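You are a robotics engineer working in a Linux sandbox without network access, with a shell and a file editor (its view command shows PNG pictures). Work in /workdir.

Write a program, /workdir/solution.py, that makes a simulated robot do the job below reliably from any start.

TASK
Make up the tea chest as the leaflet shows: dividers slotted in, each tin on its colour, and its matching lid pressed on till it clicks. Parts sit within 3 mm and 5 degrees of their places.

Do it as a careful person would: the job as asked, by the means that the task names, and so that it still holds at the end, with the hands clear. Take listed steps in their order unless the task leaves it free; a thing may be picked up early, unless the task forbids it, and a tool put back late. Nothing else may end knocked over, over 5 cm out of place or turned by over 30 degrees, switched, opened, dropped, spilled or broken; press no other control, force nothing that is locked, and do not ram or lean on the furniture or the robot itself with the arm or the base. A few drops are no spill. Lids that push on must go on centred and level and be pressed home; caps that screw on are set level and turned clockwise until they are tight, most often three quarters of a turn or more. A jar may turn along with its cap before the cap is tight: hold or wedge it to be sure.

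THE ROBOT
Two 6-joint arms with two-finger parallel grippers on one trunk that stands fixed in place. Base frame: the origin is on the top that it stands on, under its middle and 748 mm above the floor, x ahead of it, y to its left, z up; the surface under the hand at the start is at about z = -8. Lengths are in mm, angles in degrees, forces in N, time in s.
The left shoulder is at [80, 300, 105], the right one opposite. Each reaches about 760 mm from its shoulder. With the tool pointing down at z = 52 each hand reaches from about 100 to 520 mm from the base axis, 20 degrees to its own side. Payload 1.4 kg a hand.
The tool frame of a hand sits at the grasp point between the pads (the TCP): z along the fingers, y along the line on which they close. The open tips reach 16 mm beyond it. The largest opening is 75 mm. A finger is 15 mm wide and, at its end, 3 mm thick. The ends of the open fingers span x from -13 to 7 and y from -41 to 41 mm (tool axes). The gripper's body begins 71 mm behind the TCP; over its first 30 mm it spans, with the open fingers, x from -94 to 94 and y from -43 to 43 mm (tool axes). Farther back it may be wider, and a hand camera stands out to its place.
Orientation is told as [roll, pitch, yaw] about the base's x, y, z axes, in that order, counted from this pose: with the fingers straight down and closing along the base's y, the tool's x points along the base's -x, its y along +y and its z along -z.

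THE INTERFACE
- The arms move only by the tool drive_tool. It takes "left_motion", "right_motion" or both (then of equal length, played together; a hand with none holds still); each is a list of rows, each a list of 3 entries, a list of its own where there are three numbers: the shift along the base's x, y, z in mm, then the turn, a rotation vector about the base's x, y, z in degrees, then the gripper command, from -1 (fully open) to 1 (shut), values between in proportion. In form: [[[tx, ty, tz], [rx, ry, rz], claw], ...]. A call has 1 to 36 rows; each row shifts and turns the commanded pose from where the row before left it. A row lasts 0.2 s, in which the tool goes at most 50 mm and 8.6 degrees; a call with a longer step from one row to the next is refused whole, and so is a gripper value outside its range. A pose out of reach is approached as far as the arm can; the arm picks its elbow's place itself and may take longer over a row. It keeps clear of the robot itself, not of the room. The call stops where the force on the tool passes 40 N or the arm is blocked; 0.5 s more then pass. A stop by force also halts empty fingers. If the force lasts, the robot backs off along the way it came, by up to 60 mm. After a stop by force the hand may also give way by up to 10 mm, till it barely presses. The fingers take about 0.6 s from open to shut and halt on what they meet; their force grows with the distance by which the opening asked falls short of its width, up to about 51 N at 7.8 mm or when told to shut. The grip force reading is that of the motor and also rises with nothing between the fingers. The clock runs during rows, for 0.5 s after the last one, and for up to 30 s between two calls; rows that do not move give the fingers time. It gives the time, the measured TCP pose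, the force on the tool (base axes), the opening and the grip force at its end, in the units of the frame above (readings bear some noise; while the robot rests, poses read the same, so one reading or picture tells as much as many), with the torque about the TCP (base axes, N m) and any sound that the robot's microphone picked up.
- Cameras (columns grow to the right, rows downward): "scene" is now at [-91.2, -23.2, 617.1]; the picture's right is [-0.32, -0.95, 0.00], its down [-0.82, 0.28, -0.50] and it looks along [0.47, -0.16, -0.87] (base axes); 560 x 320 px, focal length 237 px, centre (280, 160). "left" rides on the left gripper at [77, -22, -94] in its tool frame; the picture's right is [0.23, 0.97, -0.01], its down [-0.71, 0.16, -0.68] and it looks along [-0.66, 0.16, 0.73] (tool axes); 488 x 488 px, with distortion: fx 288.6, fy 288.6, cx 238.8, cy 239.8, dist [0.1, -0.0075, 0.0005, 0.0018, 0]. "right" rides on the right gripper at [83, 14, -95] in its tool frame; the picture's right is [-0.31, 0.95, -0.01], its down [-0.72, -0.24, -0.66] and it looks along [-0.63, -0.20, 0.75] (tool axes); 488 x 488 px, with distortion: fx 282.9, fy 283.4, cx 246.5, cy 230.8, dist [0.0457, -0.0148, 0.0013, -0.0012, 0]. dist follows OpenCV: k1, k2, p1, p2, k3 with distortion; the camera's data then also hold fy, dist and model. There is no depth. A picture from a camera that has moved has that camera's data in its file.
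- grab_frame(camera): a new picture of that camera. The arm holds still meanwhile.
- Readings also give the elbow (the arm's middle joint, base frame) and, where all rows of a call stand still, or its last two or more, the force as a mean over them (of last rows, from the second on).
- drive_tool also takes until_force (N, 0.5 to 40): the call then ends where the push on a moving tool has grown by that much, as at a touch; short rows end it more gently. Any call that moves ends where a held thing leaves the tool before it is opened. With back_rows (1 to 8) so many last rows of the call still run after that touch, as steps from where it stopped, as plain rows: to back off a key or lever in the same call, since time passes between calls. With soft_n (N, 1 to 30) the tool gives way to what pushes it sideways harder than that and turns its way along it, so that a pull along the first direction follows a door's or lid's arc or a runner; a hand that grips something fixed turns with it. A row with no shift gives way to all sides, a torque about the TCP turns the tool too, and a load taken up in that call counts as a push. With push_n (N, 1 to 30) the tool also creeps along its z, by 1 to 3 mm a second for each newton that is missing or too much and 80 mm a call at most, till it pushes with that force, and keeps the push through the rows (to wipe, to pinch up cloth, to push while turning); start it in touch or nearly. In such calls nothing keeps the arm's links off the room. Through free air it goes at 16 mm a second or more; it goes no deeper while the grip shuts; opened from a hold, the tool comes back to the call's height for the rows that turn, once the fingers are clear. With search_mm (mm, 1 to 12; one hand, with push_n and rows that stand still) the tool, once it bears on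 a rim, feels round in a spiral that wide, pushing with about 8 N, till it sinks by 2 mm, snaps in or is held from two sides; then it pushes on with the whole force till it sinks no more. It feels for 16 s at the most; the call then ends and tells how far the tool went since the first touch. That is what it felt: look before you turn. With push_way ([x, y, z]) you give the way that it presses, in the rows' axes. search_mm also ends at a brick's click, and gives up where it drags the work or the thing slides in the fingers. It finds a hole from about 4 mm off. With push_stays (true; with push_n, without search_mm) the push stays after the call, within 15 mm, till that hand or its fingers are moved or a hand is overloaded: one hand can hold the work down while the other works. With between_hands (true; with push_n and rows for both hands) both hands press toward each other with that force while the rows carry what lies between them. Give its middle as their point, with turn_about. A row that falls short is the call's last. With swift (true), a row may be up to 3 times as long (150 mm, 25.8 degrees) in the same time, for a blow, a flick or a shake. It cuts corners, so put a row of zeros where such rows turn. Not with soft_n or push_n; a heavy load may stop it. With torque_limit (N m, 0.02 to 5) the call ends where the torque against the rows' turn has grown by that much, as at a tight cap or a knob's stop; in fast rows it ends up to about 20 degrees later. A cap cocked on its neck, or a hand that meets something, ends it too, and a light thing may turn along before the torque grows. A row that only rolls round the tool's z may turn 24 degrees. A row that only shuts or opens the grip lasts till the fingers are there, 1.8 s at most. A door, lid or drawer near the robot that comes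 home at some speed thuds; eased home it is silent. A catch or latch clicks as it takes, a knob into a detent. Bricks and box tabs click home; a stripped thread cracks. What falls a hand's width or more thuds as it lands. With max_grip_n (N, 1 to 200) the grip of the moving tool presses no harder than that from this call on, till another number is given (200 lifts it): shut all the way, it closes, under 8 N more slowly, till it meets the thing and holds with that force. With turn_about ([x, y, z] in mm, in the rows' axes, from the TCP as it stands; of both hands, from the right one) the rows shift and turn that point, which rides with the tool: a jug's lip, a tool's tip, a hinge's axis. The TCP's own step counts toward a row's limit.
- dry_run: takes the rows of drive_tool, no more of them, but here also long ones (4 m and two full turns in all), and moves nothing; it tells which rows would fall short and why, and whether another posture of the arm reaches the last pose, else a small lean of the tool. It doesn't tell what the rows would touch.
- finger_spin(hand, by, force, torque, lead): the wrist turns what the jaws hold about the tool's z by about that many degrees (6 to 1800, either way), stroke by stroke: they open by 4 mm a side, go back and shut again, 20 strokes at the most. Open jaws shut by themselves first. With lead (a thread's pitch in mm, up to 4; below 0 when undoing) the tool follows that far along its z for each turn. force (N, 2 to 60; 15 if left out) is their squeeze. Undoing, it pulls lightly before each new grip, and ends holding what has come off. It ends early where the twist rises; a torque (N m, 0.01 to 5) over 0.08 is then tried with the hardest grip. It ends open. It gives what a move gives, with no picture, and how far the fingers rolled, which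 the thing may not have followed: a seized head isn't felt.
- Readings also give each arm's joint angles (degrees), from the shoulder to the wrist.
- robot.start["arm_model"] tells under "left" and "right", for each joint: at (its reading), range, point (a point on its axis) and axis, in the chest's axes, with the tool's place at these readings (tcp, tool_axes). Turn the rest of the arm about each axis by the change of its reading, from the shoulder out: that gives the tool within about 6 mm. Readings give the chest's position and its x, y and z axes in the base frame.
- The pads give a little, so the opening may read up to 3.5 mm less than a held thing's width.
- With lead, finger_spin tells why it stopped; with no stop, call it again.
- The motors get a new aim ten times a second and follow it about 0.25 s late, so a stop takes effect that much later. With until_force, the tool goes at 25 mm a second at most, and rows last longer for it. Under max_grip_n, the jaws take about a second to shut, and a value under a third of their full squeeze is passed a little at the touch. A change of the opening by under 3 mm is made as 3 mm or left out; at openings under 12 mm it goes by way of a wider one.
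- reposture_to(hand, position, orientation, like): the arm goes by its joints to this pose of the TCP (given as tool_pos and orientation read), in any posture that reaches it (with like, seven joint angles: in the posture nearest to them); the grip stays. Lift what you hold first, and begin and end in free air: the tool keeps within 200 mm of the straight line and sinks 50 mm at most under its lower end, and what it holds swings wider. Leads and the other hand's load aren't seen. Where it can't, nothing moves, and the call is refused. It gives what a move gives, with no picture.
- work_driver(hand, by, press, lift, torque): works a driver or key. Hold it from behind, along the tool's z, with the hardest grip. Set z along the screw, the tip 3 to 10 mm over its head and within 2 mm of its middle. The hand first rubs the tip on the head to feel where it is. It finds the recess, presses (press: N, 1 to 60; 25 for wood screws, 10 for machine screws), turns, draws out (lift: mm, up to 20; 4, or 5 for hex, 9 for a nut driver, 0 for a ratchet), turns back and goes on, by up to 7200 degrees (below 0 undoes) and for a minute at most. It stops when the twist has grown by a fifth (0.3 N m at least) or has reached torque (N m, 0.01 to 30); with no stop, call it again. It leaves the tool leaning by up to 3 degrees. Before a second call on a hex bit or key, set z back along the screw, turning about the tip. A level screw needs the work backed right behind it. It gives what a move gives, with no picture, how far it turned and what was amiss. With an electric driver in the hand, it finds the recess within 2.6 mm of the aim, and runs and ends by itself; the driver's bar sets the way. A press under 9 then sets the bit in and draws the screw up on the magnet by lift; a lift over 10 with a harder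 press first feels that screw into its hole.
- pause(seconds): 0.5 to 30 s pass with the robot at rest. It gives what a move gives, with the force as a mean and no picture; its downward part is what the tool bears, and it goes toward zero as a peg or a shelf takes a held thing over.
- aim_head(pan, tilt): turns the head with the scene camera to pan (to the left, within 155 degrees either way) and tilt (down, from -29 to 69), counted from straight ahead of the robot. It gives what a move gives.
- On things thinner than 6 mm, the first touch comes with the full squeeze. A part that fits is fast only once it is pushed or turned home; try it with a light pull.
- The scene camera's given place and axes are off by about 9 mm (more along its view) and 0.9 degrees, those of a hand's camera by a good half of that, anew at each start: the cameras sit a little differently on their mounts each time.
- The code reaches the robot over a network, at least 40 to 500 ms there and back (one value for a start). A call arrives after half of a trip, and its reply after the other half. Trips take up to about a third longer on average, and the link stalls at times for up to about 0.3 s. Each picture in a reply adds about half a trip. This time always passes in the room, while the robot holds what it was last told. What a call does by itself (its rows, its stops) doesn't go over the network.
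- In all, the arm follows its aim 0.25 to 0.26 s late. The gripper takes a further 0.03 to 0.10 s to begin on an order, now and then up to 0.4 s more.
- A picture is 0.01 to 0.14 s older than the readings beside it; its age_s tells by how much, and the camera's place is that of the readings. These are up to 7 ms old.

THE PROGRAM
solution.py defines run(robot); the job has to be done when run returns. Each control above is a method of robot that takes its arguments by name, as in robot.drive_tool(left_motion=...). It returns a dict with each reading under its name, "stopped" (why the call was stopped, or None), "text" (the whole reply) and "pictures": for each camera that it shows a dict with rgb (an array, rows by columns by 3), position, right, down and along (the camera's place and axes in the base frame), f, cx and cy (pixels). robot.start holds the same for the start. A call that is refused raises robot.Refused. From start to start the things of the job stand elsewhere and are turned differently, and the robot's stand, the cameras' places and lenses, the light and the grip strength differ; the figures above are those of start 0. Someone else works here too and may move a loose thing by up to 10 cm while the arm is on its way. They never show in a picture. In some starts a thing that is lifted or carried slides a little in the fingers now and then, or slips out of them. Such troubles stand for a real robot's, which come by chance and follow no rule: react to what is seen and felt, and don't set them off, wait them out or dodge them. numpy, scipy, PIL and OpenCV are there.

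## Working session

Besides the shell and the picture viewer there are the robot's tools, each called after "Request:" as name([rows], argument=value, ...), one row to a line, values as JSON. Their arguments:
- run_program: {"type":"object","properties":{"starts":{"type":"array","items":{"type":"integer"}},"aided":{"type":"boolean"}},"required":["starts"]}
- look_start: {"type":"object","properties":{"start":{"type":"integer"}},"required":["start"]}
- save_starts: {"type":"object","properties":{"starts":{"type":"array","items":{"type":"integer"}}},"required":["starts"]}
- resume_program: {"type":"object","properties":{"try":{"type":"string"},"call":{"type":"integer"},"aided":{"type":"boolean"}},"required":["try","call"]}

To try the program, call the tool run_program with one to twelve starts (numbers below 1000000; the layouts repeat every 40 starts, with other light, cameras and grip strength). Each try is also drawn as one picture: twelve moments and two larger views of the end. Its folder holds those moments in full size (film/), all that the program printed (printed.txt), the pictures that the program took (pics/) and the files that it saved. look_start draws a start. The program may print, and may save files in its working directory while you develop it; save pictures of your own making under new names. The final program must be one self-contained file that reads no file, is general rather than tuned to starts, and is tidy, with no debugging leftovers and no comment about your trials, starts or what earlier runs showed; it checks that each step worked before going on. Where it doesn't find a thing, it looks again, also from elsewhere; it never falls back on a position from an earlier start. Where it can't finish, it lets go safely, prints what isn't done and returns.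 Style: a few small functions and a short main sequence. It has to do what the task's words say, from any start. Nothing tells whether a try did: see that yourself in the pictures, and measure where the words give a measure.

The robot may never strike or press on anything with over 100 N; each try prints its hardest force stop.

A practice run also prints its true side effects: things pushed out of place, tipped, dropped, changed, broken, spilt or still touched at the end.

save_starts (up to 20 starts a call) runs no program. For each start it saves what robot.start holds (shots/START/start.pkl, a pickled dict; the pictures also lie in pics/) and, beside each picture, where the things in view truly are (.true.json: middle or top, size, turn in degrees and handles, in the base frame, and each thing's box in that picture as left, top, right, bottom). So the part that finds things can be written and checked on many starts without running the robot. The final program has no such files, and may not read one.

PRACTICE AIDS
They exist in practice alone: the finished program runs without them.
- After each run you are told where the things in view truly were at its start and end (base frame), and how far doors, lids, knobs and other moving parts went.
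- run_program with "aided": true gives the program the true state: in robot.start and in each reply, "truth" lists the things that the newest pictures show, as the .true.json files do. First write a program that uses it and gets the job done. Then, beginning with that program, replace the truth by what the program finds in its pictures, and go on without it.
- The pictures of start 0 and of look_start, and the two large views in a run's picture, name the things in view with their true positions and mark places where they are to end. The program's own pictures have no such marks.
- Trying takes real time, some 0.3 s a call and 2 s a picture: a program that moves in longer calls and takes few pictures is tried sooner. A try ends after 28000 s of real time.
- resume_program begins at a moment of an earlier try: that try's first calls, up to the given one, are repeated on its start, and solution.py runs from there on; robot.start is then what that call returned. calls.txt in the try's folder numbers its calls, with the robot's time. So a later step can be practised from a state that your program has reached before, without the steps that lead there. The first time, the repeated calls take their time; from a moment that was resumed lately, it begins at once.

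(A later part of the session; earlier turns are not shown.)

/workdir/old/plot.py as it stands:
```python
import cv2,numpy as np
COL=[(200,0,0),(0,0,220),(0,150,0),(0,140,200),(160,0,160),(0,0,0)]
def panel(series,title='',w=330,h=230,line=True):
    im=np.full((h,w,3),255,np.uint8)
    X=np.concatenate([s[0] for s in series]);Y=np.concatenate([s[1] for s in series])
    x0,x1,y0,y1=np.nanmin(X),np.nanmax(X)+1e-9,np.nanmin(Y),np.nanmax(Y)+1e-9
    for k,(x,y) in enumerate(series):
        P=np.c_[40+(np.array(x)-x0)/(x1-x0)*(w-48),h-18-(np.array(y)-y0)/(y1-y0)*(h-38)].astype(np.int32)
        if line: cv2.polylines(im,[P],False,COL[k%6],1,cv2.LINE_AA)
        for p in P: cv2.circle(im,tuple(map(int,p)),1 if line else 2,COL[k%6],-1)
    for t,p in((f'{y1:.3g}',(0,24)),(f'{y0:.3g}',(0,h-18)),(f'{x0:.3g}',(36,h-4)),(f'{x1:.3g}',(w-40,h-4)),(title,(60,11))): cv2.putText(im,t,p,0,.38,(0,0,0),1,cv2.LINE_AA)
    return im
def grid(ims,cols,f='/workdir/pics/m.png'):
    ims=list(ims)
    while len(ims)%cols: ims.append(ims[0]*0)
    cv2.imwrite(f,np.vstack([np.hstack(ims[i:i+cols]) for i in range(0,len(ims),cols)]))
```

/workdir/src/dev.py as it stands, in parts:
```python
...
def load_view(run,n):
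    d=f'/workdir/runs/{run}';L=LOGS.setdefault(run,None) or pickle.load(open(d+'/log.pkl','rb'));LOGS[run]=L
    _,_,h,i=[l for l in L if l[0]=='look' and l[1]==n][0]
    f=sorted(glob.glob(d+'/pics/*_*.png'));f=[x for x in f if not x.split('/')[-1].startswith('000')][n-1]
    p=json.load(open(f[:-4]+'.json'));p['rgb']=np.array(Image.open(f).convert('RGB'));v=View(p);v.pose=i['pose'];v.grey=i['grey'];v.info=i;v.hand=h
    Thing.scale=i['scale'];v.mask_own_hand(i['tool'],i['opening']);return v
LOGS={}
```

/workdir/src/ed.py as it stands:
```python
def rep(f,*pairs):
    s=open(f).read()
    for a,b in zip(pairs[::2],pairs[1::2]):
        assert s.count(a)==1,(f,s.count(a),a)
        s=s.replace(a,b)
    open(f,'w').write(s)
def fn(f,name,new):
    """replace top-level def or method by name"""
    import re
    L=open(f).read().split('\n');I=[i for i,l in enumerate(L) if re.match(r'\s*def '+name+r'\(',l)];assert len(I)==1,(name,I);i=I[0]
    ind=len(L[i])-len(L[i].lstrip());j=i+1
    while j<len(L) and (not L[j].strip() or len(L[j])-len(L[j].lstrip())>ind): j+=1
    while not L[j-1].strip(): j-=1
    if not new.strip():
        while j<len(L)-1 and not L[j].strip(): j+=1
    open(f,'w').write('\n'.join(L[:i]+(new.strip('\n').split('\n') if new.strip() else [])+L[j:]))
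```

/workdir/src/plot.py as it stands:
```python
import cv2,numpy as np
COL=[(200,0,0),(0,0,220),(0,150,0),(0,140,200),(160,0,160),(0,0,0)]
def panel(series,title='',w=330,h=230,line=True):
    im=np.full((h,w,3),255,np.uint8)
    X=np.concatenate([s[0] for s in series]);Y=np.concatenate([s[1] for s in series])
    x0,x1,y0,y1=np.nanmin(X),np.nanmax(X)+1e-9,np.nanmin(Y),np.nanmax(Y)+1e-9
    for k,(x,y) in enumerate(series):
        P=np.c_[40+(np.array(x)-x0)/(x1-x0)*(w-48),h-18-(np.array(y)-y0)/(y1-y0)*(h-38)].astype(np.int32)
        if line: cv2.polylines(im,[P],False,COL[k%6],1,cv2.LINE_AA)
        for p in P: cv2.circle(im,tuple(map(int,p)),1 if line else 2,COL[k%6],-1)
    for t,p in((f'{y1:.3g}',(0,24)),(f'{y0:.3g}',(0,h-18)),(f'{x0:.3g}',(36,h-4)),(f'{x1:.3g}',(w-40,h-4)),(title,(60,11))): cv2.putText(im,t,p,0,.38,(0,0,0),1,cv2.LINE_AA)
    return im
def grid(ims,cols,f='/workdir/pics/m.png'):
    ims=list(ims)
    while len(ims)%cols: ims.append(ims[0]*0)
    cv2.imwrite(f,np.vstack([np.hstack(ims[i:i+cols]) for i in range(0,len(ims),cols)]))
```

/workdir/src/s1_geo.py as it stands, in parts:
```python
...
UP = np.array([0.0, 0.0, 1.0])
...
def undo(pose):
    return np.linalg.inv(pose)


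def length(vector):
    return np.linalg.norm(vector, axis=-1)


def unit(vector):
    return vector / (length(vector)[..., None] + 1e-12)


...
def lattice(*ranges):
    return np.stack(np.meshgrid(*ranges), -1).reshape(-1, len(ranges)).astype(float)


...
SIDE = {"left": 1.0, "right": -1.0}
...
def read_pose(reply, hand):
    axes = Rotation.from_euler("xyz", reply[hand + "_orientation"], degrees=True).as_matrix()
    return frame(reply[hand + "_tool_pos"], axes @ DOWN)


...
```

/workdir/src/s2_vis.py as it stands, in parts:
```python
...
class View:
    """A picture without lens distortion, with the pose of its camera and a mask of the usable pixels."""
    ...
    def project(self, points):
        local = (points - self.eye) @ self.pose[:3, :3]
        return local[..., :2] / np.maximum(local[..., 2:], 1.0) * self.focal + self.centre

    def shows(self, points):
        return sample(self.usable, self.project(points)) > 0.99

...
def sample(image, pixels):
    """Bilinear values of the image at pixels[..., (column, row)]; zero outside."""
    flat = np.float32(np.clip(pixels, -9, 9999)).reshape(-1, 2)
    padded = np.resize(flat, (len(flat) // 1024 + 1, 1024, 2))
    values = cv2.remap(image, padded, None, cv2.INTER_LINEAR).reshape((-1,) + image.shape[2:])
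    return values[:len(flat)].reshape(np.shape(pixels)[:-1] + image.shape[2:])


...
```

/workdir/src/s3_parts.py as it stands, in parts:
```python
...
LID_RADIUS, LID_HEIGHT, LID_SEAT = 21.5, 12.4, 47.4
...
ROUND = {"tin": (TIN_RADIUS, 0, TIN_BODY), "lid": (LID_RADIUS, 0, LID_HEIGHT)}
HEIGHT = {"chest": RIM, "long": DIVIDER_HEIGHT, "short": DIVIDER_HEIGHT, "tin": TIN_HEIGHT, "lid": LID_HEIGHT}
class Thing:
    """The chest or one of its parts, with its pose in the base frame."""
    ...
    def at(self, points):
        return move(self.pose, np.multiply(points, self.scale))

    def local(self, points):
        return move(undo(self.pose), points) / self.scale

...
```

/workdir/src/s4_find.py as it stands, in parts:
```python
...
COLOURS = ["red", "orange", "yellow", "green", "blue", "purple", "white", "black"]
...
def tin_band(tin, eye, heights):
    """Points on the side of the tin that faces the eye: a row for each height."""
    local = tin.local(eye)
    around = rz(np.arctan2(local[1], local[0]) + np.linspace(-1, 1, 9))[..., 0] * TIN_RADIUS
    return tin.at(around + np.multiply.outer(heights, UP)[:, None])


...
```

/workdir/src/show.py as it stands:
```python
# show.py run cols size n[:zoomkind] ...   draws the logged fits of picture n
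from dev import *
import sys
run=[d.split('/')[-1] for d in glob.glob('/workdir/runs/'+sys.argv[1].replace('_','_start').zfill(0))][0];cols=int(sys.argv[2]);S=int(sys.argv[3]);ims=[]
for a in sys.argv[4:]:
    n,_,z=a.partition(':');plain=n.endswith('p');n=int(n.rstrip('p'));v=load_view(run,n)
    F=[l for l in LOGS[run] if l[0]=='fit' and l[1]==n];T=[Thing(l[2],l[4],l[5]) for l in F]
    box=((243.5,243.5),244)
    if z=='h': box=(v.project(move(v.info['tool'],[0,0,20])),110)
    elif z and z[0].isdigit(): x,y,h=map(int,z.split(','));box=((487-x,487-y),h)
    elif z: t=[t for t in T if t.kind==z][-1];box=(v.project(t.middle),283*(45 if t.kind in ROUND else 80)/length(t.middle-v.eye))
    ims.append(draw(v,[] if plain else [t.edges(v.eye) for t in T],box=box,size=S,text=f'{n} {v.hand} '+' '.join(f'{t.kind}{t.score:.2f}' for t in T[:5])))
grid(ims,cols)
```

Request:
run_program(starts=[6,8,17,9], aided=true)

```text
start 6: the program ran to its end; ended at 1085 s after 571 calls; force stops 0; side effects: wj lid is still touched; picture: runs/015_start6/film.png
truly, at the start (base frame, mm): long divider middle [275.0, 52.0, 23.0], turned 94.0 degrees; short divider middle [216.0, 186.0, 23.0], turned 94.0 degrees; short divider middle [227.0, 48.0, 23.0], turned 94.0 degrees; short divider middle [254.0, -88.0, 23.0], turned 94.0 degrees; black tea tin middle [458.0, 386.0, 32.0], turned -83.0 degrees; yellow tea tin middle [293.0, 323.0, 32.0], turned 173.0 degrees; blue tea tin middle [285.0, 231.0, 32.0], turned 153.0 degrees; orange tea tin middle [444.0, 264.0, 32.0], turned 41.0 degrees; green tea tin middle [329.0, 452.0, 22.0], turned 15.0 degrees; white tea tin middle [354.0, 298.0, 32.0], turned -12.0 degrees; black tin lid middle [331.0, -377.0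, -1.0], turned -175.0 degrees; yellow tin lid middle [466.0, -286.0, 10.0], turned 42.0 degrees; blue tin lid middle [339.0, -263.0, 10.0], turned -141.0 degrees; red tin lid middle [299.0, -178.0, 10.0], turned 158.0 degrees; orange tin lid middle [482.0, -372.0, -1.0], turned -123.0 degrees; green tin lid middle [192.0, -80.0, 10.0], turned -163.0 degrees
truly, at the end (base frame, mm): long divider middle [275.0, 52.0, 23.0], turned 95.0 degrees; short divider middle [216.0, 186.0, 23.0], turned 95.0 degrees; short divider middle [227.0, 48.0, 23.0], turned 95.0 degrees; short divider middle [254.0, -88.0, 23.0], turned 94.0 degrees; black tea tin middle [412.0, 148.0, 38.0], turned -139.0 degrees; yellow tea tin middle [417.0, 88.0, 38.0], turned 138.0 degrees; blue tea tin middle [418.0, 31.0, 38.0], turned 123.0 degrees; red tea tin middle [422.0, -24.0, 38.0], turned -179.0 degrees; orange tea tin middle [444.0, 264.0, 32.0], turned 41.0 degrees; green tea tin middle [329.0, 452.0, 22.0], turned 15.0 degrees; white tea tin middle [354.0, 298.0, 32.0], turned -12.0 degrees; purple tea tin middle [132.0, 361.0, 22.0], turned 9.0 degrees; black tin lid middle [412.0, 148.0, 64.0], turned 3.0 degrees; yellow tin lid middle [417.0, 88.0, 64.0], turned 93.0 degrees; blue tin lid middle [418.0, 31.0, 64.0], turned -109.0 degrees; red tin lid middle [422.0, -24.0, 64.0], turned 173.0 degrees
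yellow tin stopped in row 8 (left hand): the held thing left the tool; the commanded pose is now the measured one
purple tin no grip leads to the seat
purple tin no grip leads to the seat
purple tin no grip leads to the seat
purple tin no grip leads to the seat
purple tin no grip leads to the seat
purple tin no grip leads to the seat
purple tin no grip leads to the seat
purple tin no grip leads to the seat
['run:1536', 'run:1452', 'fill:1426', 'put_in:1411', 'press_lid:1398', 'line_up:1360', 'sight_seat:1347'] AttributeError("'NoneType' object has no attribute 'posed'")
calls 571 pics 106 real 1233 cpu 55 clock 1085.3

start 8: the program ran to its end; ended at 1318 s after 677 calls; force stops 0; side effects: none; picture: runs/015_start8/film.png
truly, at the start (base frame, mm): long divider middle [263.0, 28.0, 28.0], turned 94.0 degrees; short divider middle [207.0, 161.0, 28.0], turned 94.0 degrees; short divider middle [216.0, 25.0, 28.0], turned 94.0 degrees; short divider middle [226.0, -112.0, 28.0], turned 94.0 degrees; black tea tin middle [313.0, 233.0, 37.0], turned -166.0 degrees; yellow tea tin middle [457.0, 445.0, 27.0], turned -88.0 degrees; blue tea tin middle [214.0, 276.0, 37.0], turned 106.0 degrees; red tea tin middle [403.0, 223.0, 37.0], turned 55.0 degrees; orange tea tin middle [287.0, 301.0, 37.0], turned -33.0 degrees; green tea tin middle [135.0, 216.0, 32.0], turned 104.0 degrees; white tea tin middle [409.0, 381.0, 37.0], turned -87.0 degrees; black tin lid middle [467.0, -316.0, 15.0], turned 136.0 degrees; yellow tin lid middle [350.0, -267.0, 15.0], turned -152.0 degrees; blue tin lid middle [401.0, -123.0, 15.0], turned 155.0 degrees; red tin lid middle [469.0, -160.0, 15.0], turned -107.0 degrees; orange tin lid middle [289.0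, -155.0, 15.0], turned -40.0 degrees
truly, at the end (base frame, mm): long divider middle [263.0, 28.0, 28.0], turned 94.0 degrees; short divider middle [207.0, 161.0, 28.0], turned 94.0 degrees; short divider middle [216.0, 25.0, 28.0], turned 94.0 degrees; short divider middle [226.0, -112.0, 28.0], turned 94.0 degrees; black tea tin middle [401.0, 121.0, 43.0], turned 160.0 degrees; yellow tea tin middle [402.0, 64.0, 43.0], turned -153.0 degrees; blue tea tin middle [405.0, 9.0, 43.0], turned 36.0 degrees; red tea tin middle [409.0, -48.0, 43.0], turned 25.0 degrees; orange tea tin middle [344.0, 119.0, 43.0], turned -64.0 degrees; green tea tin middle [135.0, 216.0, 31.0], turned 104.0 degrees; white tea tin middle [409.0, 381.0, 37.0], turned -87.0 degrees; purple tea tin middle [350.0, 5.0, 43.0], turned -40.0 degrees; black tin lid middle [111.0, -3.0, 5.0], turned -140.0 degrees; yellow tin lid middle [402.0, 64.0, 69.0], turned -114.0 degrees; blue tin lid middle [405.0, 8.0, 70.0], turned -180.0 degrees; red tin lid middle [409.0, -48.0, 69.0], turned -83.0 degrees
yellow lid it is no longer where it was
black lid a pose was out of reach
black lid a pose was out of reach
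black lid a pose was out of reach
black lid a pose was out of reach
black lid a pose was out of reach
black lid a pose was out of reach
black lid a pose was out of reach
calls 677 pics 126 real 1467 cpu 54 clock 1317.8

start 17: the program ran to its end; ended at 825 s after 410 calls; force stops 0; side effects: wj lid is still touched; picture: runs/015_start17/film.png
truly, at the start (base frame, mm): long divider middle [284.0, 28.0, 25.0], turned 88.0 degrees; short divider middle [238.0, 174.0, 25.0], turned 121.0 degrees; short divider middle [234.0, 29.0, 25.0], turned 88.0 degrees; short divider middle [230.0, -115.0, 25.0], turned 88.0 degrees; black tea tin middle [416.0, 406.0, 35.0], turned 161.0 degrees; yellow tea tin middle [333.0, 292.0, 35.0], turned -80.0 degrees; blue tea tin middle [391.0, 313.0, 35.0], turned -65.0 degrees; red tea tin middle [198.0, 270.0, 35.0], turned -15.0 degrees; orange tea tin middle [496.0, 393.0, 35.0], turned 6.0 degrees; green tea tin middle [146.0, 146.0, 15.0], turned 82.0 degrees; white tea tin middle [221.0, 342.0, 35.0], turned 51.0 degrees; purple tea tin middle [433.0, 208.0, 35.0], turned -56.0 degrees; yellow tin lid middle [409.0, -189.0, 11.0], turned -64.0 degrees; blue tin lid middle [320.0, -233.0, 11.0], turned 108.0 degrees; red tin lid middle [393.0, -304.0, 11.0], turned -123.0 degrees; orange tin lid middle [189.0, -199.0, 11.0], turned 34.0 degrees
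truly, at the end (base frame, mm): long divider middle [284.0, 28.0, 25.0], turned 88.0 degrees; short divider middle [238.0, 174.0, 25.0], turned 121.0 degrees; short divider middle [234.0, 29.0, 25.0], turned 88.0 degrees; black tea tin middle [436.0, 115.0, 41.0], turned 129.0 degrees; yellow tea tin middle [433.0, 51.0, 41.0], turned -111.0 degrees; blue tea tin middle [430.0, -11.0, 41.0], turned -108.0 degrees; red tea tin middle [426.0, -69.0, 41.0], turned -81.0 degrees; orange tea tin middle [496.0, 393.0, 35.0], turned 6.0 degrees; green tea tin middle [146.0, 146.0, 15.0], turned 82.0 degrees; white tea tin middle [222.0, 342.0, 35.0], turned 51.0 degrees; purple tea tin middle [433.0, 208.0, 35.0], turned -56.0 degrees; black tin lid middle [107.0, -60.0, 6.0], turned 107.0 degrees; yellow tin lid middle [433.0, 51.0, 68.0], turned -34.0 degrees; blue tin lid middle [430.0, -11.0, 68.0], turned 141.0 degrees; red tin lid middle [426.0, -69.0, 68.0], turned -90.0 degrees; orange tin lid middle [189.0, -199.0, 11.0], turned 34.0 degrees
black lid a pose was out of reach
['run:1536', 'run:1452', 'fill:1427', 'set_down:1335', 'settle:841', 'pulse:824', 'send:792'] Setback('a pose was out of reach')
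calls 410 pics 77 real 961 cpu 33 clock 824.7

start 9: the program ran to its end; ended at 265 s after 100 calls; force stops 0; side effects: wj lid is still touched; picture: runs/015_start9/film.png
truly, at the start (base frame, mm): long divider middle [331.0, -161.0, 29.0], turned 104.0 degrees; short divider middle [248.0, -32.0, 29.0], turned 75.0 degrees; short divider middle [282.0, -173.0, 29.0], turned 104.0 degrees; short divider middle [316.0, -313.0, 29.0], turned -46.0 degrees; black tea tin middle [277.0, 194.0, 39.0], turned 95.0 degrees; yellow tea tin middle [335.0, 291.0, 19.0], turned 6.0 degrees; blue tea tin middle [303.0, 17.0, 39.0], turned 110.0 degrees; red tea tin middle [127.0, 119.0, 19.0], turned 106.0 degrees; orange tea tin middle [440.0, 33.0, 39.0], turned 107.0 degrees; green tea tin middle [235.0, 250.0, 19.0], turned 14.0 degrees; white tea tin middle [472.0, 137.0, 39.0], turned 113.0 degrees; purple tea tin middle [313.0, 91.0, 39.0], turned 71.0 degrees; black tin lid middle [394.0, -357.0, 15.0], turned -89.0 degrees; yellow tin lid middle [564.0, -337.0, 15.0], turned -135.0 degrees; blue tin lid middle [372.0, -635.0, 4.0], turned 163.0 degrees; red tin lid middle [488.0, -397.0, 15.0], turned -65.0 degrees
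truly, at the end (base frame, mm): long divider middle [331.0, -161.0, 29.0], turned 104.0 degrees; short divider middle [248.0, -32.0, 29.0], turned 75.0 degrees; short divider middle [282.0, -173.0, 29.0], turned 104.0 degrees; short divider middle [316.0, -313.0, 29.0], turned -46.0 degrees; black tea tin middle [277.0, 194.0, 39.0], turned 95.0 degrees; yellow tea tin middle [335.0, 291.0, 19.0], turned 6.0 degrees; blue tea tin middle [303.0, 17.0, 39.0], turned 110.0 degrees; red tea tin middle [127.0, 119.0, 19.0], turned 106.0 degrees; orange tea tin middle [440.0, 33.0, 39.0], turned 107.0 degrees; green tea tin middle [235.0, 250.0, 19.0], turned 14.0 degrees; white tea tin middle [472.0, 137.0, 39.0], turned 113.0 degrees; purple tea tin middle [313.0, 91.0, 39.0], turned 71.0 degrees; black tin lid middle [394.0, -357.0, 15.0], turned -89.0 degrees; yellow tin lid middle [564.0, -337.0, 15.0], turned -135.0 degrees; blue tin lid middle [372.0, -635.0, 4.0], turned 163.0 degrees; red tin lid middle [498.0, -213.0, 95.0], turned -47.0 degrees
red tin no grip leads to the seat
red tin no grip leads to the seat
red tin no grip leads to the seat
red tin no grip leads to the seat
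red tin no grip leads to the seat
red tin no grip leads to the seat
red tin no grip leads to the seat
red tin no grip leads to the seat
['run:1536', 'run:1452', 'fill:1426', 'put_in:1411', 'press_lid:1398', 'line_up:1360', 'sight_seat:1347'] AttributeError("'NoneType' object has no attribute 'posed'")
calls 100 pics 32 real 221 cpu 32 clock 264.8
```

```bash
cd /workdir; awk '/PLAN red lid/,/DONE red lid/' runs/015_start6/dbg.txt | cut -c1-220; grep -h "call [0-9]" runs/015_*/dbg.txt | sed 's/^[^]]*\] call [0-9]* //' | cut -c1-150 | sed 's/[0-9.]\+/N/g' | sort | uniq -c;  grep -h "press\|DONE.*lid" runs/015_start{8,17}/dbg.txt | cut -c1-100
```

```text
[275s p36] PLAN red lid red lid [ 291. -181.   11.] ln0 s0.83 right tilt 17 x 0 via None 0.1s
[286s p36]   set_jaws 75.0 [ 0.2  0.1  0.  -0.   0.   0.1] open 74.2
[293s p37]    fit lid 0.83 [ 1.8  2.1 -0.9 -0.4  0.6  0.5]
[293s p37]    fit lid 0.82 [ 1.2  0.6 -1.4 -0.2  0.8 -0.1]
[293s p37]    fit lid 0.86 [ 1.3  0.7 -1.4 -0.2  0.3  0. ]
[296s p38]    fit lid 0.88 [-0.4 -0.3 -0.5 -0.4 -0.   0.4]
[296s p38]    fit lid 0.74 [-0.4 -0.  -0.3 -0.1  0.7 -0.1]
[296s p38]    fit lid 0.91 [ 0.4  0.2 -0.7  0.  -0.3  0.1]
[297s p38]   set_jaws 54.1 [-0.1  0.   0.2 -0.  -0.1  0. ] open 53.4
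[299s p38]   settle 1 [ 0.9 -0.5  1.7 -0.1 -0.3 -0.2]
[315s p38]   settle 14 [ 1.6  0.1 -0.9  1.9 -2.3  0.2]
[316s p38]   set_jaws 0.0 [ 0.1 -0.2  0.  -0.  -0.  -0. ] open 43.2
[319s p39]    fit lid 0.71 [-0.3 -0.3  0.6  1.2 -2.4  0. ]
[327s p40]    fit lid 0.73 [ 0.3  0.1 -0.3  0.4 -1.4 -0. ]
[327s p40]    fit chest 0.79 [ 0.2 -1.2 -0.   0.1  0.   0.1]
[327s p40]    fit tin 0.56 [-2.9 -0.9 -0.5  0.  -0.3  0. ]
[337s p40]   settle 9 [-0.2 -0.3 -1.2  0.  -0.  -0.2]
[337s p41]    fit lid 0.72 [ 0.2  0.1 -0.2  0.6 -1.  -0. ]
[337s p41]    fit chest 0.76 [-0.1 -1.1 -0.   0.2  0.2  0.1]
[337s p41]    fit tin 0.63 [-1.9 -0.6  0.2 -0.1 -0.2  0. ]
[340s p41]   settle 2 [ 0.2  0.  -0.6 -0.1  0.1 -0.1]
[340s p42]    fit lid 0.72 [ 0.   0.  -0.1  0.  -0.1 -0. ]
[340s p42]    fit chest 0.80 [ 0.3 -1.7 -0.3  0.2  0.1 -0. ]
[340s p42]    fit tin 0.63 [-2.  -0.5  0.2 -0.  -0.2  0. ]
[346s p42]   settle 5 [ 0.2  0.1 -0.3  0.6  0.2 -0.2]
[346s p43]    fit lid 0.71 [ 0.1  0.1 -0.1  0.1 -0.  -0. ]
[346s p43]    fit chest 0.77 [-0.6 -0.7  0.1  0.1  0.1  0.2]
[346s p43]    fit tin 0.63 [-2.  -0.5  0.3 -0.  -0.2  0. ]
[349s p43]   settle 3 [ 0.2  0.5  0.6  0.2 -0.  -0.1]
[349s p43]   over [-0.2 -0.5 12.1 -0.2  0.   0.1]
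[351s p43]   sink 7.9 [-0.3 -0.1 -6.6 -0.5  0.7  0. ] open 43.2
[354s p43]   press 8 [-1.6 -1.3 -6.4 -0.3  0.3  0. ] open 43.2 F [6.4, 5.6, 9.1]
[356s p43] call 165 drive_tool ['heard: snap']
[357s p43]   press 16 [ 0.4 -0.5 -1.1  0.1 -0.5 -0. ] open 43.2 F [4.6, 3.1, 18.0]
[361s p43]   press 24 [-0.  -0.1 -0.3  0.3 -0.6  0. ] open 43.2 F [0.6, 1.4, 22.5]
[365s p43]   press 30 [-0.1 -0.5 -4.9  0.1 -0.2 -0.5] open 42.9 F [1.6, 0.5, 26.9]
[367s p43]   set_jaws 51.1 [ 0.3 -0.3  0.5  0.1 -0.1 -0.1] open 50.9
[370s p43] DONE red lid [-3.8  -2.33 -5.7 ] calls 172
      7 drive_tool ["left hand out of reach, approached as far as the arm can: row N (row N: the arm would meet the robot's body; short by N mm and N degr
      1 drive_tool ["right hand out of reach, approached as far as the arm can: row N (row N: the arm would meet the robot's body; short by N mm and N deg
     11 drive_tool ['heard: snap']
      1 drive_tool ['stopped in row N (left hand): the held thing left the tool; the commanded pose is now the measured one']
[399s p43]   press 8 [-0.5 -0.6 -5.2 -0.2  0.1  0. ] open 43.2 F [5.7, 4.2, 9.8]
[402s p43]   press 16 [-0.8 -0.3 -1.4  0.1 -0.3  0. ] open 43.2 F [3.2, 2.7, 19.2]
[406s p43]   press 24 [ 0.3 -0.5 -0.4  0.4 -0.5 -0.1] open 43.2 F [3.1, 2.1, 25.2]
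[410s p43]   press 30 [-0.6  0.4 -0.4  0.3 -0.4  0.1] open 43.2 F [1.7, 2.7, 29.1]
[415s p43] DONE red lid [-1.89 -1.08 -1.72] calls 172
[546s p56]   press 8 [-0.8  0.7 -5.4  0.3  0.   0.1] open 42.5 F [7.1, 6.5, 9.4]
[549s p56]   press 16 [-0.5 -0.2 -0.1  0.5 -0.4  0. ] open 42.5 F [3.2, 3.0, 15.5]
[553s p56]   press 24 [-0.4  0.2 -0.2  0.5 -0.6  0.1] open 42.5 F [2.0, 0.4, 22.1]
[557s p56]   press 30 [-0.5 -0.4 -0.2  0.4 -0.6  0. ] open 42.5 F [2.8, 2.6, 28.0]
[561s p56] DONE blue lid [-2.89 -0.95  2.24] calls 257
[763s p80]   press 8 [-1.  -2.  -7.4 -0.3  0.3 -0.1] open 42.5 F [6.4, 7.2, 10.2]
[767s p80]   press 16 [-0.5  0.2 -1.3  0.5 -0.4 -0. ] open 42.5 F [3.0, 3.1, 16.8]
[771s p80]   press 24 [-0.1  0.2 -0.3  0.6 -0.6  0. ] open 42.5 F [1.3, 2.4, 22.4]
[775s p80]   press 30 [-0.5 -0.  -0.4  0.6 -0.5  0. ] open 42.3 F [2.9, 4.0, 26.9]
[779s p80] DONE yellow lid [-1.41 -0.58 -0.7 ] calls 360
[1154s p112]   press 8 [ 0.5  0.2 -2.8  0.1 -0.1 -0. ] open 43.0 F [1.0, 1.3, 7.5]
[1158s p112]   press 16 [-0.9  0.3 -1.6  0.1 -0.1  0.1] open 43.0 F [2.8, 3.1, 18.8]
[1162s p112]   press 24 [ 0.1 -0.4 -0.2  0.2 -0.1 -0.1] open 43.0 F [1.1, 2.6, 25.8]
[1166s p112]   press 30 [-0.3 -0.1 -0.1  0.2 -0.2  0. ] open 43.0 F [1.7, 1.0, 28.0]
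[1170s p112] DONE white lid [-0.25 -1.14 -1.04] calls 589
[1294s p125]   press 8 [-1.   0.4 -2.9  0.1  0.1 -0. ] open 43.0 F [-1.1, 0.4, 14.5]
[1298s p125]   press 16 [ 0.1 -0.2 -0.  -0.2 -0.2 -0. ] open 43.0 F [0.8, 0.2, 22.4]
[1302s p125]   press 24 [ 0.3  0.4 -0.7 -0.  -0.   0.1] open 43.0 F [-0.7, -1.4, 27.8]
[1306s p125]   press 30 [ 0.8  0.  -5.9  0.1  0.1  0.2] open 42.5 F [-1.7, 0.0, 29.6]
[1310s p125] DONE orange lid [-0.48  2.05 -5.55] calls 675
[388s p41]   press 8 [-2.1 -1.7 -6.  -0.4  0.5 -0. ] open 45.9 F [1.6, 1.3, 8.8]
[391s p41]   press 16 [-0.   0.2 -1.2  0.1 -0.3  0. ] open 45.9 F [2.0, 1.6, 20.2]
[395s p41]   press 24 [-0.5  0.  -0.3  0.2 -0.3  0. ] open 45.9 F [0.6, 0.6, 25.2]
[400s p41]   press 30 [-0.3 -0.2 -0.3  0.2 -0.3  0. ] open 45.9 F [0.5, 1.1, 30.2]
[404s p41] DONE red lid [-6.27 -3.67 -1.65] calls 177
[544s p54]   press 8 [-1.7 -1.6 -6.7 -0.3  0.3 -0. ] open 44.7 F [2.8, 2.3, 7.1]
[547s p54]   press 16 [-0.2  0.4 -1.6  0.4 -0.5  0.1] open 44.7 F [1.3, 0.5, 14.6]
[552s p54]   press 24 [-0.6 -0.  -0.2  0.3 -0.3  0. ] open 44.7 F [2.6, 0.9, 23.3]
[556s p54]   press 30 [-0.3 -0.1 -0.4  0.4 -0.6  0. ] open 44.7 F [2.8, 2.0, 28.2]
[560s p54] DONE blue lid [-4.48 -2.75 -1.58] calls 266
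[683s p66]   press 8 [-2.4 -1.5 -5.9 -0.3  0.2  0.1] open 45.0 F [5.1, 6.0, 8.8]
[687s p66]   press 16 [-0.3  0.2 -1.3  0.7 -0.5  0.1] open 44.7 F [2.2, 2.6, 16.6]
[691s p66]   press 24 [-0.9  0.9 -0.6  0.5 -0.5  0. ] open 44.7 F [1.3, 1.2, 22.1]
[696s p66]   press 30 [ 0.1 -0.2 -0.2  0.5 -0.5  0.1] open 44.7 F [3.8, 4.0, 29.0]
[699s p66] DONE yellow lid [-3.31 -1.96 -0.19] calls 342
```

```bash
cd /workdir; awk '/PLAN blue lid/,/DONE blue lid/' runs/015_start8/dbg.txt | cut -c1-120 | head -32; cd src; python show.py 015_8 3 520 53:h 54:h 56:h 56p:h 57:h 44:h
```

```text
[474s p50] PLAN blue lid blue lid [ 390. -121.   17.] ln1 s0.77 right tilt 17 x 0 via None 0.1s
[485s p50]   set_jaws 75.0 [-0.1  0.  -0.   0.   0.  -0. ] open 74.2
[492s p51]    fit lid 0.87 [ 2.4 -1.2 -0.8  0.   0.2 -0. ]
[495s p52]    fit lid 0.69 [ 0.5 -0.2 -0.2  0.4 -0.5 -0.5]
[496s p52]   set_jaws 53.6 [ 0.1 -0.   0.1 -0.  -0.1 -0.1] open 53.3
[498s p52]   settle 1 [ 0.5 -0.5  0.1  0.1 -0.1 -0.1]
[515s p52]   settle 14 [ 1.5  2.1 -1.3  0.2 -0.5  0.3]
[517s p52]   set_jaws 0.0 [ 0.1  0.3  0.1  0.  -0.   0. ] open 42.8
[519s p53]    fit lid 0.73 [ 0.6 -0.1  0.3  0.  -0.7 -0. ]
[526s p54]    fit lid 0.73 [ 0.   0.1 -0.2  0.3 -0.7 -0. ]
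[526s p54]    fit chest 0.85 [ 0.5 -1.1 -0.1  0.  -0.1  0. ]
[526s p54]    fit tin 0.49 [-1.1 -0.4 -0.2  0.1 -0.   0. ]
[536s p54]   settle 8 [-0.  -0.   1.8  0.2 -0.2  0.1]
[536s p55]    fit lid 0.72 [ 0.3 -0.  -0.1  1.2 -2.2 -0. ]
[536s p55]    fit chest 0.86 [ 1.2 -1.4  0.2  0.  -0.2 -0.1]
[536s p55]    fit tin 0.62 [-1.1 -0.4 -0.2  0.  -0.1  0. ]
[540s p55]   settle 3 [ 0.3  0.   0.6 -0.2 -0.2 -0.1]
[540s p56]    fit lid 0.76 [ 0.3  0.3 -0.2 -0.2 -0.2  0. ]
[540s p56]    fit chest 0.86 [ 0.4 -0.9  0.2  0.  -0.1 -0. ]
[540s p56]    fit tin 0.60 [-1.  -0.4 -0.1  0.1  0.   0. ]
[540s p56]   settle 0 [-0.5  0.2  0.8  0.   0.1 -0. ]
[540s p56]   over [ 0.5 -0.2 11.9 -0.  -0.1  0. ]
[543s p56]   sink 7.7 [ 0.2 -0.3 -7.3 -0.6  0.7 -0. ] open 42.7
[546s p56]   press 8 [-0.8  0.7 -5.4  0.3  0.   0.1] open 42.5 F [7.1, 6.5, 9.4]
[549s p56]   press 16 [-0.5 -0.2 -0.1  0.5 -0.4  0. ] open 42.5 F [3.2, 3.0, 15.5]
[553s p56]   press 24 [-0.4  0.2 -0.2  0.5 -0.6  0.1] open 42.5 F [2.0, 0.4, 22.1]
[557s p56]   press 30 [-0.5 -0.4 -0.2  0.4 -0.6  0. ] open 42.5 F [2.8, 2.6, 28.0]
[558s p56]   set_jaws 50.6 [-0.1  0.2  0.3  0.  -0.   0. ] open 49.5
[561s p56] DONE blue lid [-2.89 -0.95  2.24] calls 257
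```

View /workdir/pics/m.png

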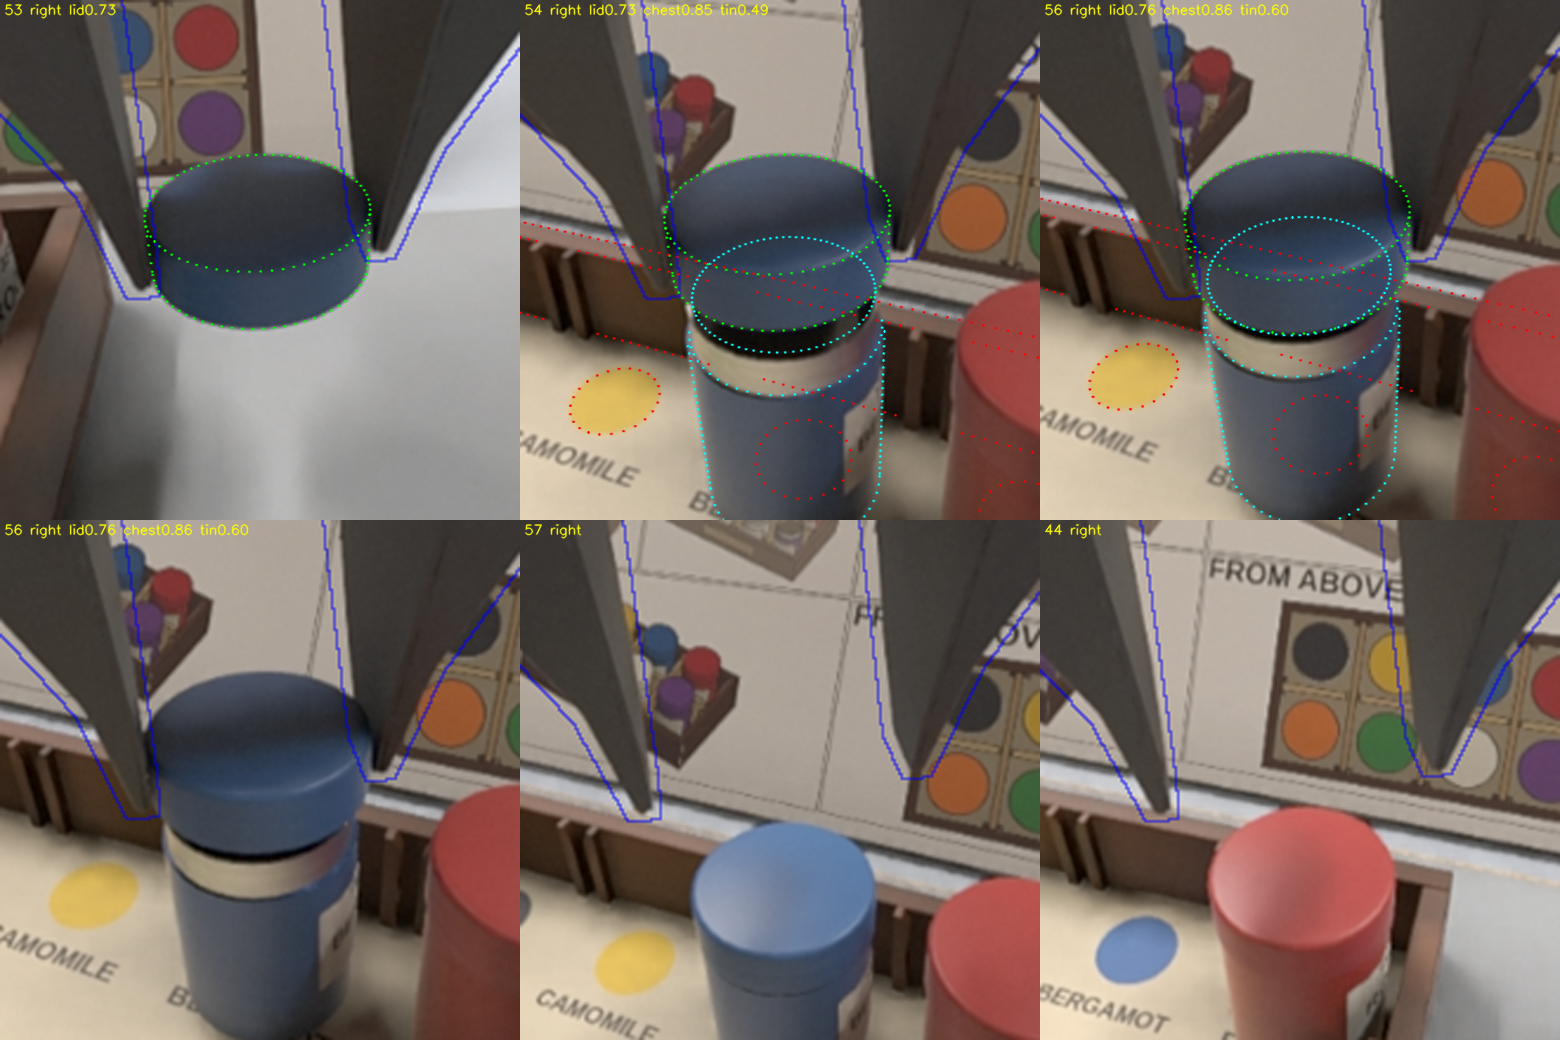

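```bash
cd /workdir; for s in 6 8 17 9; do awk '/PLAN/{p=$4" "$5" "$(NF-7)" "$(NF-5);k=$5} /settle/{l=$0} /set_jaws 0.0/{if(k=="lid")print p,l}' runs/015_start$s/dbg.txt; done | cut -c1-110; awk '/PLAN yellow tin/,/DONE yellow tin/' runs/015_start6/dbg.txt | cut -c1-150 | head -28; grep "PLAN black lid" runs/015_start{8,17}/dbg.txt | cut -c1-170 | sed -n '1,2p;9,10p'
```

```text
red lid right 17 [315s p38]   settle 14 [ 1.6  0.1 -0.9  1.9 -2.3  0.2]
blue lid right 22 [466s p52]   settle 14 [ 3.   0.  -0.8  0.3 -1.2 -0.1]
yellow lid right 27 [748s p79]   settle 14 [ 3.   0.3 -0.2 -0.6 -0.9 -0.4]
black lid lid 98. [882s p93]   settle 14 [ 0.4 -0.3 -1.5 -0.3 -2.1 -0. ]
black lid left 12 [951s p96]   settle 14 [-0.  -0.8 -1.4 -0.5 -0.  -0. ]
purple lid right 12 [1075s p104]   settle 14 [ 1.2  1.4 -1.5  0.3 -1.1  0.3]
red lid right 12 [374s p39]   settle 14 [ 2.   1.6 -1.5 -0.1 -0.7  0.3]
blue lid right 17 [515s p52]   settle 14 [ 1.5  2.1 -1.3  0.2 -0.5  0.3]
yellow lid right 22 [727s p75]   settle 0 [ 0.5 -0.8 -1.1  0.   0.2 -0.2]
black lid black [102. [887s p90]   settle 1 [-0.4 -0.4 -1.3  0.1  0.  -0.2]
white lid right 12 [1124s p108]   settle 14 [ 1.2 -0.6 -1.  -0.5 -1.1 -0.1]
orange lid left 17 [1263s p121]   settle 14 [ 0.5  0.9 -2.1 -0.1  0.  -0. ]
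red lid right 17 [352s p36]   settle 14 [ 2.3 -0.4 -1.6 -0.1 -1.3 -0.1]
blue lid right 22 [501s p49]   settle 14 [ 1.8  0.6 -1.2  0.6 -2.6 -0.1]
yellow lid right 27 [656s p63]   settle 14 [ 2.2 -0.3 -1.2  0.2 -0.7 -0.2]
black lid black [110. [799s p76]   settle 14 [-2.5  2.  -3.8 -7.5 -7.1  0.3]
red lid right 17 [254s p30]   settle 0 [ 0.6  0.6 -1.2  0.1  0.3  0.1]
[504s p56] PLAN yellow tin yellow tin [288. 323.  33.] ln1 s0.83 left tilt 12 x 0 via None 0.1s
[515s p56]   set_jaws 75.0 [ 0.1 -0.   0.   0.   0.  -0.1] open 73.9
[520s p57]    fit tin 0.77 [-0.3  0.7  0.  -0.1  0.1 -0.1]
[520s p57]    fit tin 0.69 [ 0.4  1.3 -0.1 -0.1 -0.2  0. ]
[522s p58]    fit tin 0.76 [-0.4 -0.1  0.8 -0.1 -0.5 -0.3]
[522s p58]    fit tin 0.72 [ 0.3  0.1  0.2 -0.  -0.3  0.1]
[524s p58]   set_jaws 52.5 [ 0.  -0.2  0.1  0.  -0.  -0.1] open 51.8
[527s p58]   settle 2 [ 0.1 -0.7  0.5 -0.  -0.5 -0.2]
[531s p58]   settle 2 [ 0.7  0.6 -0.3  0.5  0.1 -0.1]
[532s p58]   set_jaws 0.0 [ 0.   0.2  0.1  0.1 -0.   0. ] open 40.6
[535s p58] call 268 drive_tool ['stopped in row 8 (left hand): the held thing left the tool; the commanded pose is now the measured one']
[537s p58] SETBACK stopped in row 8 (left hand): the held thing left the tool; the commanded pose is now the measured one
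[538s p58]   set_jaws 10.0 [0. 0. 0. 0. 0. 0.] open 9.9
[542s p58]   set_jaws 12.0 [-0.  -0.1  0.2  0.  -0.1 -0.1] open 13.1
[544s p58]   set_jaws 12.0 [-0.2 -0.1  0.  -0.   0.  -0. ] open 11.8
[551s p59] scan left 15 15
[560s p60] scan left 15 15
[564s p61] scan left 15 15
[574s p62] scan left 15 15
[583s p63] scan left 15 15
[588s p64] scan left 15 15
[594s p65] scan left 15 15
[606s p66] scan left 15 15
[606s p66] STOCK ['long [268.  51.  23.] ln1 s0.72', 'purple tin [127. 363.  24.] ln1 s0.73', 'orange lid [ 475. -376.   -0.] ln1 s0.91', 'white lid [
[606s p66] PLAN yellow tin yellow tin [283. 273.  26.] ln89 s0.77 left tilt -55 x 0 via yellow tin [208. 561.  23.] ln0 s0.77 0.8s
[609s p66]   set_jaws 75.0 [-0.1  0.1  0.   0.   0.   0. ] open 74.2
[618s p67]    fit tin 0.63 [-2.4  4.3 -0.6  0.3 -0.   0. ]
[618s p67]    fit tin 0.86 [-3.   2.1  0.6  0.2 -0.   0.2]
runs/015_start8/dbg.txt:[862s p88] PLAN black lid black lid [ 460. -317.   16.] ln1 s0.79 right tilt 6 x 0 via black lid [102.   2.   7.] ln0 s0.79 0.6s
runs/015_start8/dbg.txt:[910s p91] PLAN black lid black lid [102.  -0.   6.] ln0 s0.79 left tilt 6 x 0 via None 0.1s
runs/015_start17/dbg.txt:[760s p74] PLAN black lid black lid [ 190. -417.    1.] ln0 s0.91 right tilt 0 x 0 via black lid [110. -58.   1.] ln0 s0.91 0.5s
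```

```bash
cd /workdir; ls runs/015_start6 runs/015_start6/film; ls runs/015_start6/pics | head -12; cd src; cat > t2.py <<'E'
from dev import *
import collections
for d in sorted(glob.glob('../runs/01[135]_*')):
    L=pickle.load(open(d+'/log.pkl','rb'));s=int(d.split('start')[1]);st=pickle.load(open(f'../shots/{s}/start.pkl','rb'))
    o=[]
    for h in SIDE:
        m=[l[3]['mount'] for l in L if l[0]=='look' and l[2]==h][-1];o.append((m-undo(read_pose(st,h))@View(st['pictures'][h]).pose)[:3,3])
    N=collections.Counter(t['name'] for l in L if l[0]=='truth' for t in l[1]);print(d,*o,len(N))
print([t for l in L if l[0]=='truth' for t in l[1] if 'chest' in t['name']][:2])
E
python t2.py
```

```text
runs/015_start6:
calls.txt
dbg.txt
film
film.png
log.pkl
pics
printed.txt
solution.py

runs/015_start6/film:
00_0s.png
01_51s.png
02_85s.png
03_126s.png
04_199s.png
05_254s.png
06_349s.png
07_436s.png
08_603s.png
09_843s.png
10_942s.png
11_1085s.png
000_left.json
000_left.png
000_right.json
000_right.png
000_scene.json
000_scene.png
009_left.json
009_left.png
011_left.json
011_left.png
014_left.json
014_left.png
../runs/011_start18 [4.91 6.06 2.75] [-5.5  -2.86 10.55] 14
../runs/011_start30 [ 0.72  3.36 -3.03] [-6.47 -1.78  3.95] 14
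../runs/011_start6 [ 2.32 -2.99  4.38] [-8.68 -4.97  8.44] 17
../runs/011_start9 [ 0.11 -1.23 -2.5 ] [-5.09  2.88  1.1 ] 14
../runs/013_start6 [ 2.22 -3.12  4.37] [-8.86 -4.    8.51] 17
../runs/013_start8 [-2.73  1.82  0.29] [0.64 3.26 2.96] 15
../runs/015_start17 [ 3.59 -2.7  -8.19] [ 5.62 -0.96  1.6 ] 15
../runs/015_start6 [ 2.21 -3.22  4.33] [-8.97 -3.89  8.44] 17
../runs/015_start8 [-2.71  1.51  0.33] [0.47 3.27 2.89] 15
../runs/015_start9 [0. 0. 0.] [-4.65  2.92  1.5 ] 14
[]
```

```bash
cd /workdir/src
cat >> dev.py <<'E'
def log(run):
    if not LOGS.get(run): LOGS[run]=pickle.load(open(f'/workdir/runs/{run}/log.pkl','rb'))
    return LOGS[run]
KIND={'long divider':'long','short divider':'short'}
def kind_of(t): return KIND.get(t['name']) or ('lid' if t['name'].endswith('tin lid') else 'tin' if t['name'].endswith('tea tin') else None)
def truth_at(run,n):
    return [t for l in log(run) if l[0]=='truth' and l[2]==n for t in l[1] if kind_of(t)]
E
cat > t2.py <<'E'
from dev import *
from s8_job import *
D=[]
for d in sorted(glob.glob('../runs/01[35]_*')):
    run=d.split('/')[-1];L=log(run);seen=set()
    for l in L:
        if l[0]=='fit' and l[2] in ROUND and l[5]>.55:
            v=load_view(run,l[1]);t=Thing(l[2],l[4],l[5]);T=[x for x in truth_at(run,l[1]) if kind_of(x)==t.kind and length(t.middle-x['centre'])<18]
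            if T and (l[1],T[0]['name']) not in seen and v.info['opening']>60 or T and v.info['opening']<20:
                seen.add((l[1],T[0]['name']))
                if t.kind=='tin': P=tin_band(t,v.eye,np.array([4,8,16,24,32,39,43])).reshape(-1,3)
                else: P=t.at(lattice(*[np.linspace(-11,11,4)]*2,[LID_HEIGHT]))
                D.append((run,l[1],v.hand,t.kind,T[0]['name'].split()[0],abs(unit(t.local(v.eye)-HEIGHT[t.kind]/2*UP)[2]),length(v.eye-t.middle),sample(v.rgb,v.project(P)),v.shows(P),v.grey))
pickle.dump(D,open('/tmp/C.pkl','wb'))
rows=[]
for c in COLOURS:
    X=sorted([d for d in D if d[3]=='tin' and d[4]==c],key=lambda d:d[5]);X=[X[i] for i in np.linspace(0,len(X)-1,22).astype(int)]
    r=[]
    for d in X:
        im=cv2.resize((255*(d[7]/d[9]*.55).clip(0,1)**.8*d[8][:,None]).astype(np.uint8).reshape(7,9,3)[::-1,:,::-1],(63,63),interpolation=0);im=cv2.copyMakeBorder(im,14,0,2,2,0)
        cv2.putText(im,f"{d[5]:.2f} {d[0].split('start')[1]}",(2,10),0,.35,(0,255,255));r.append(im)
    rows.append(np.hstack(r))
cv2.imwrite('../pics/m.png',np.vstack(rows))
E
python t2.py
```

```text
(no output)
```

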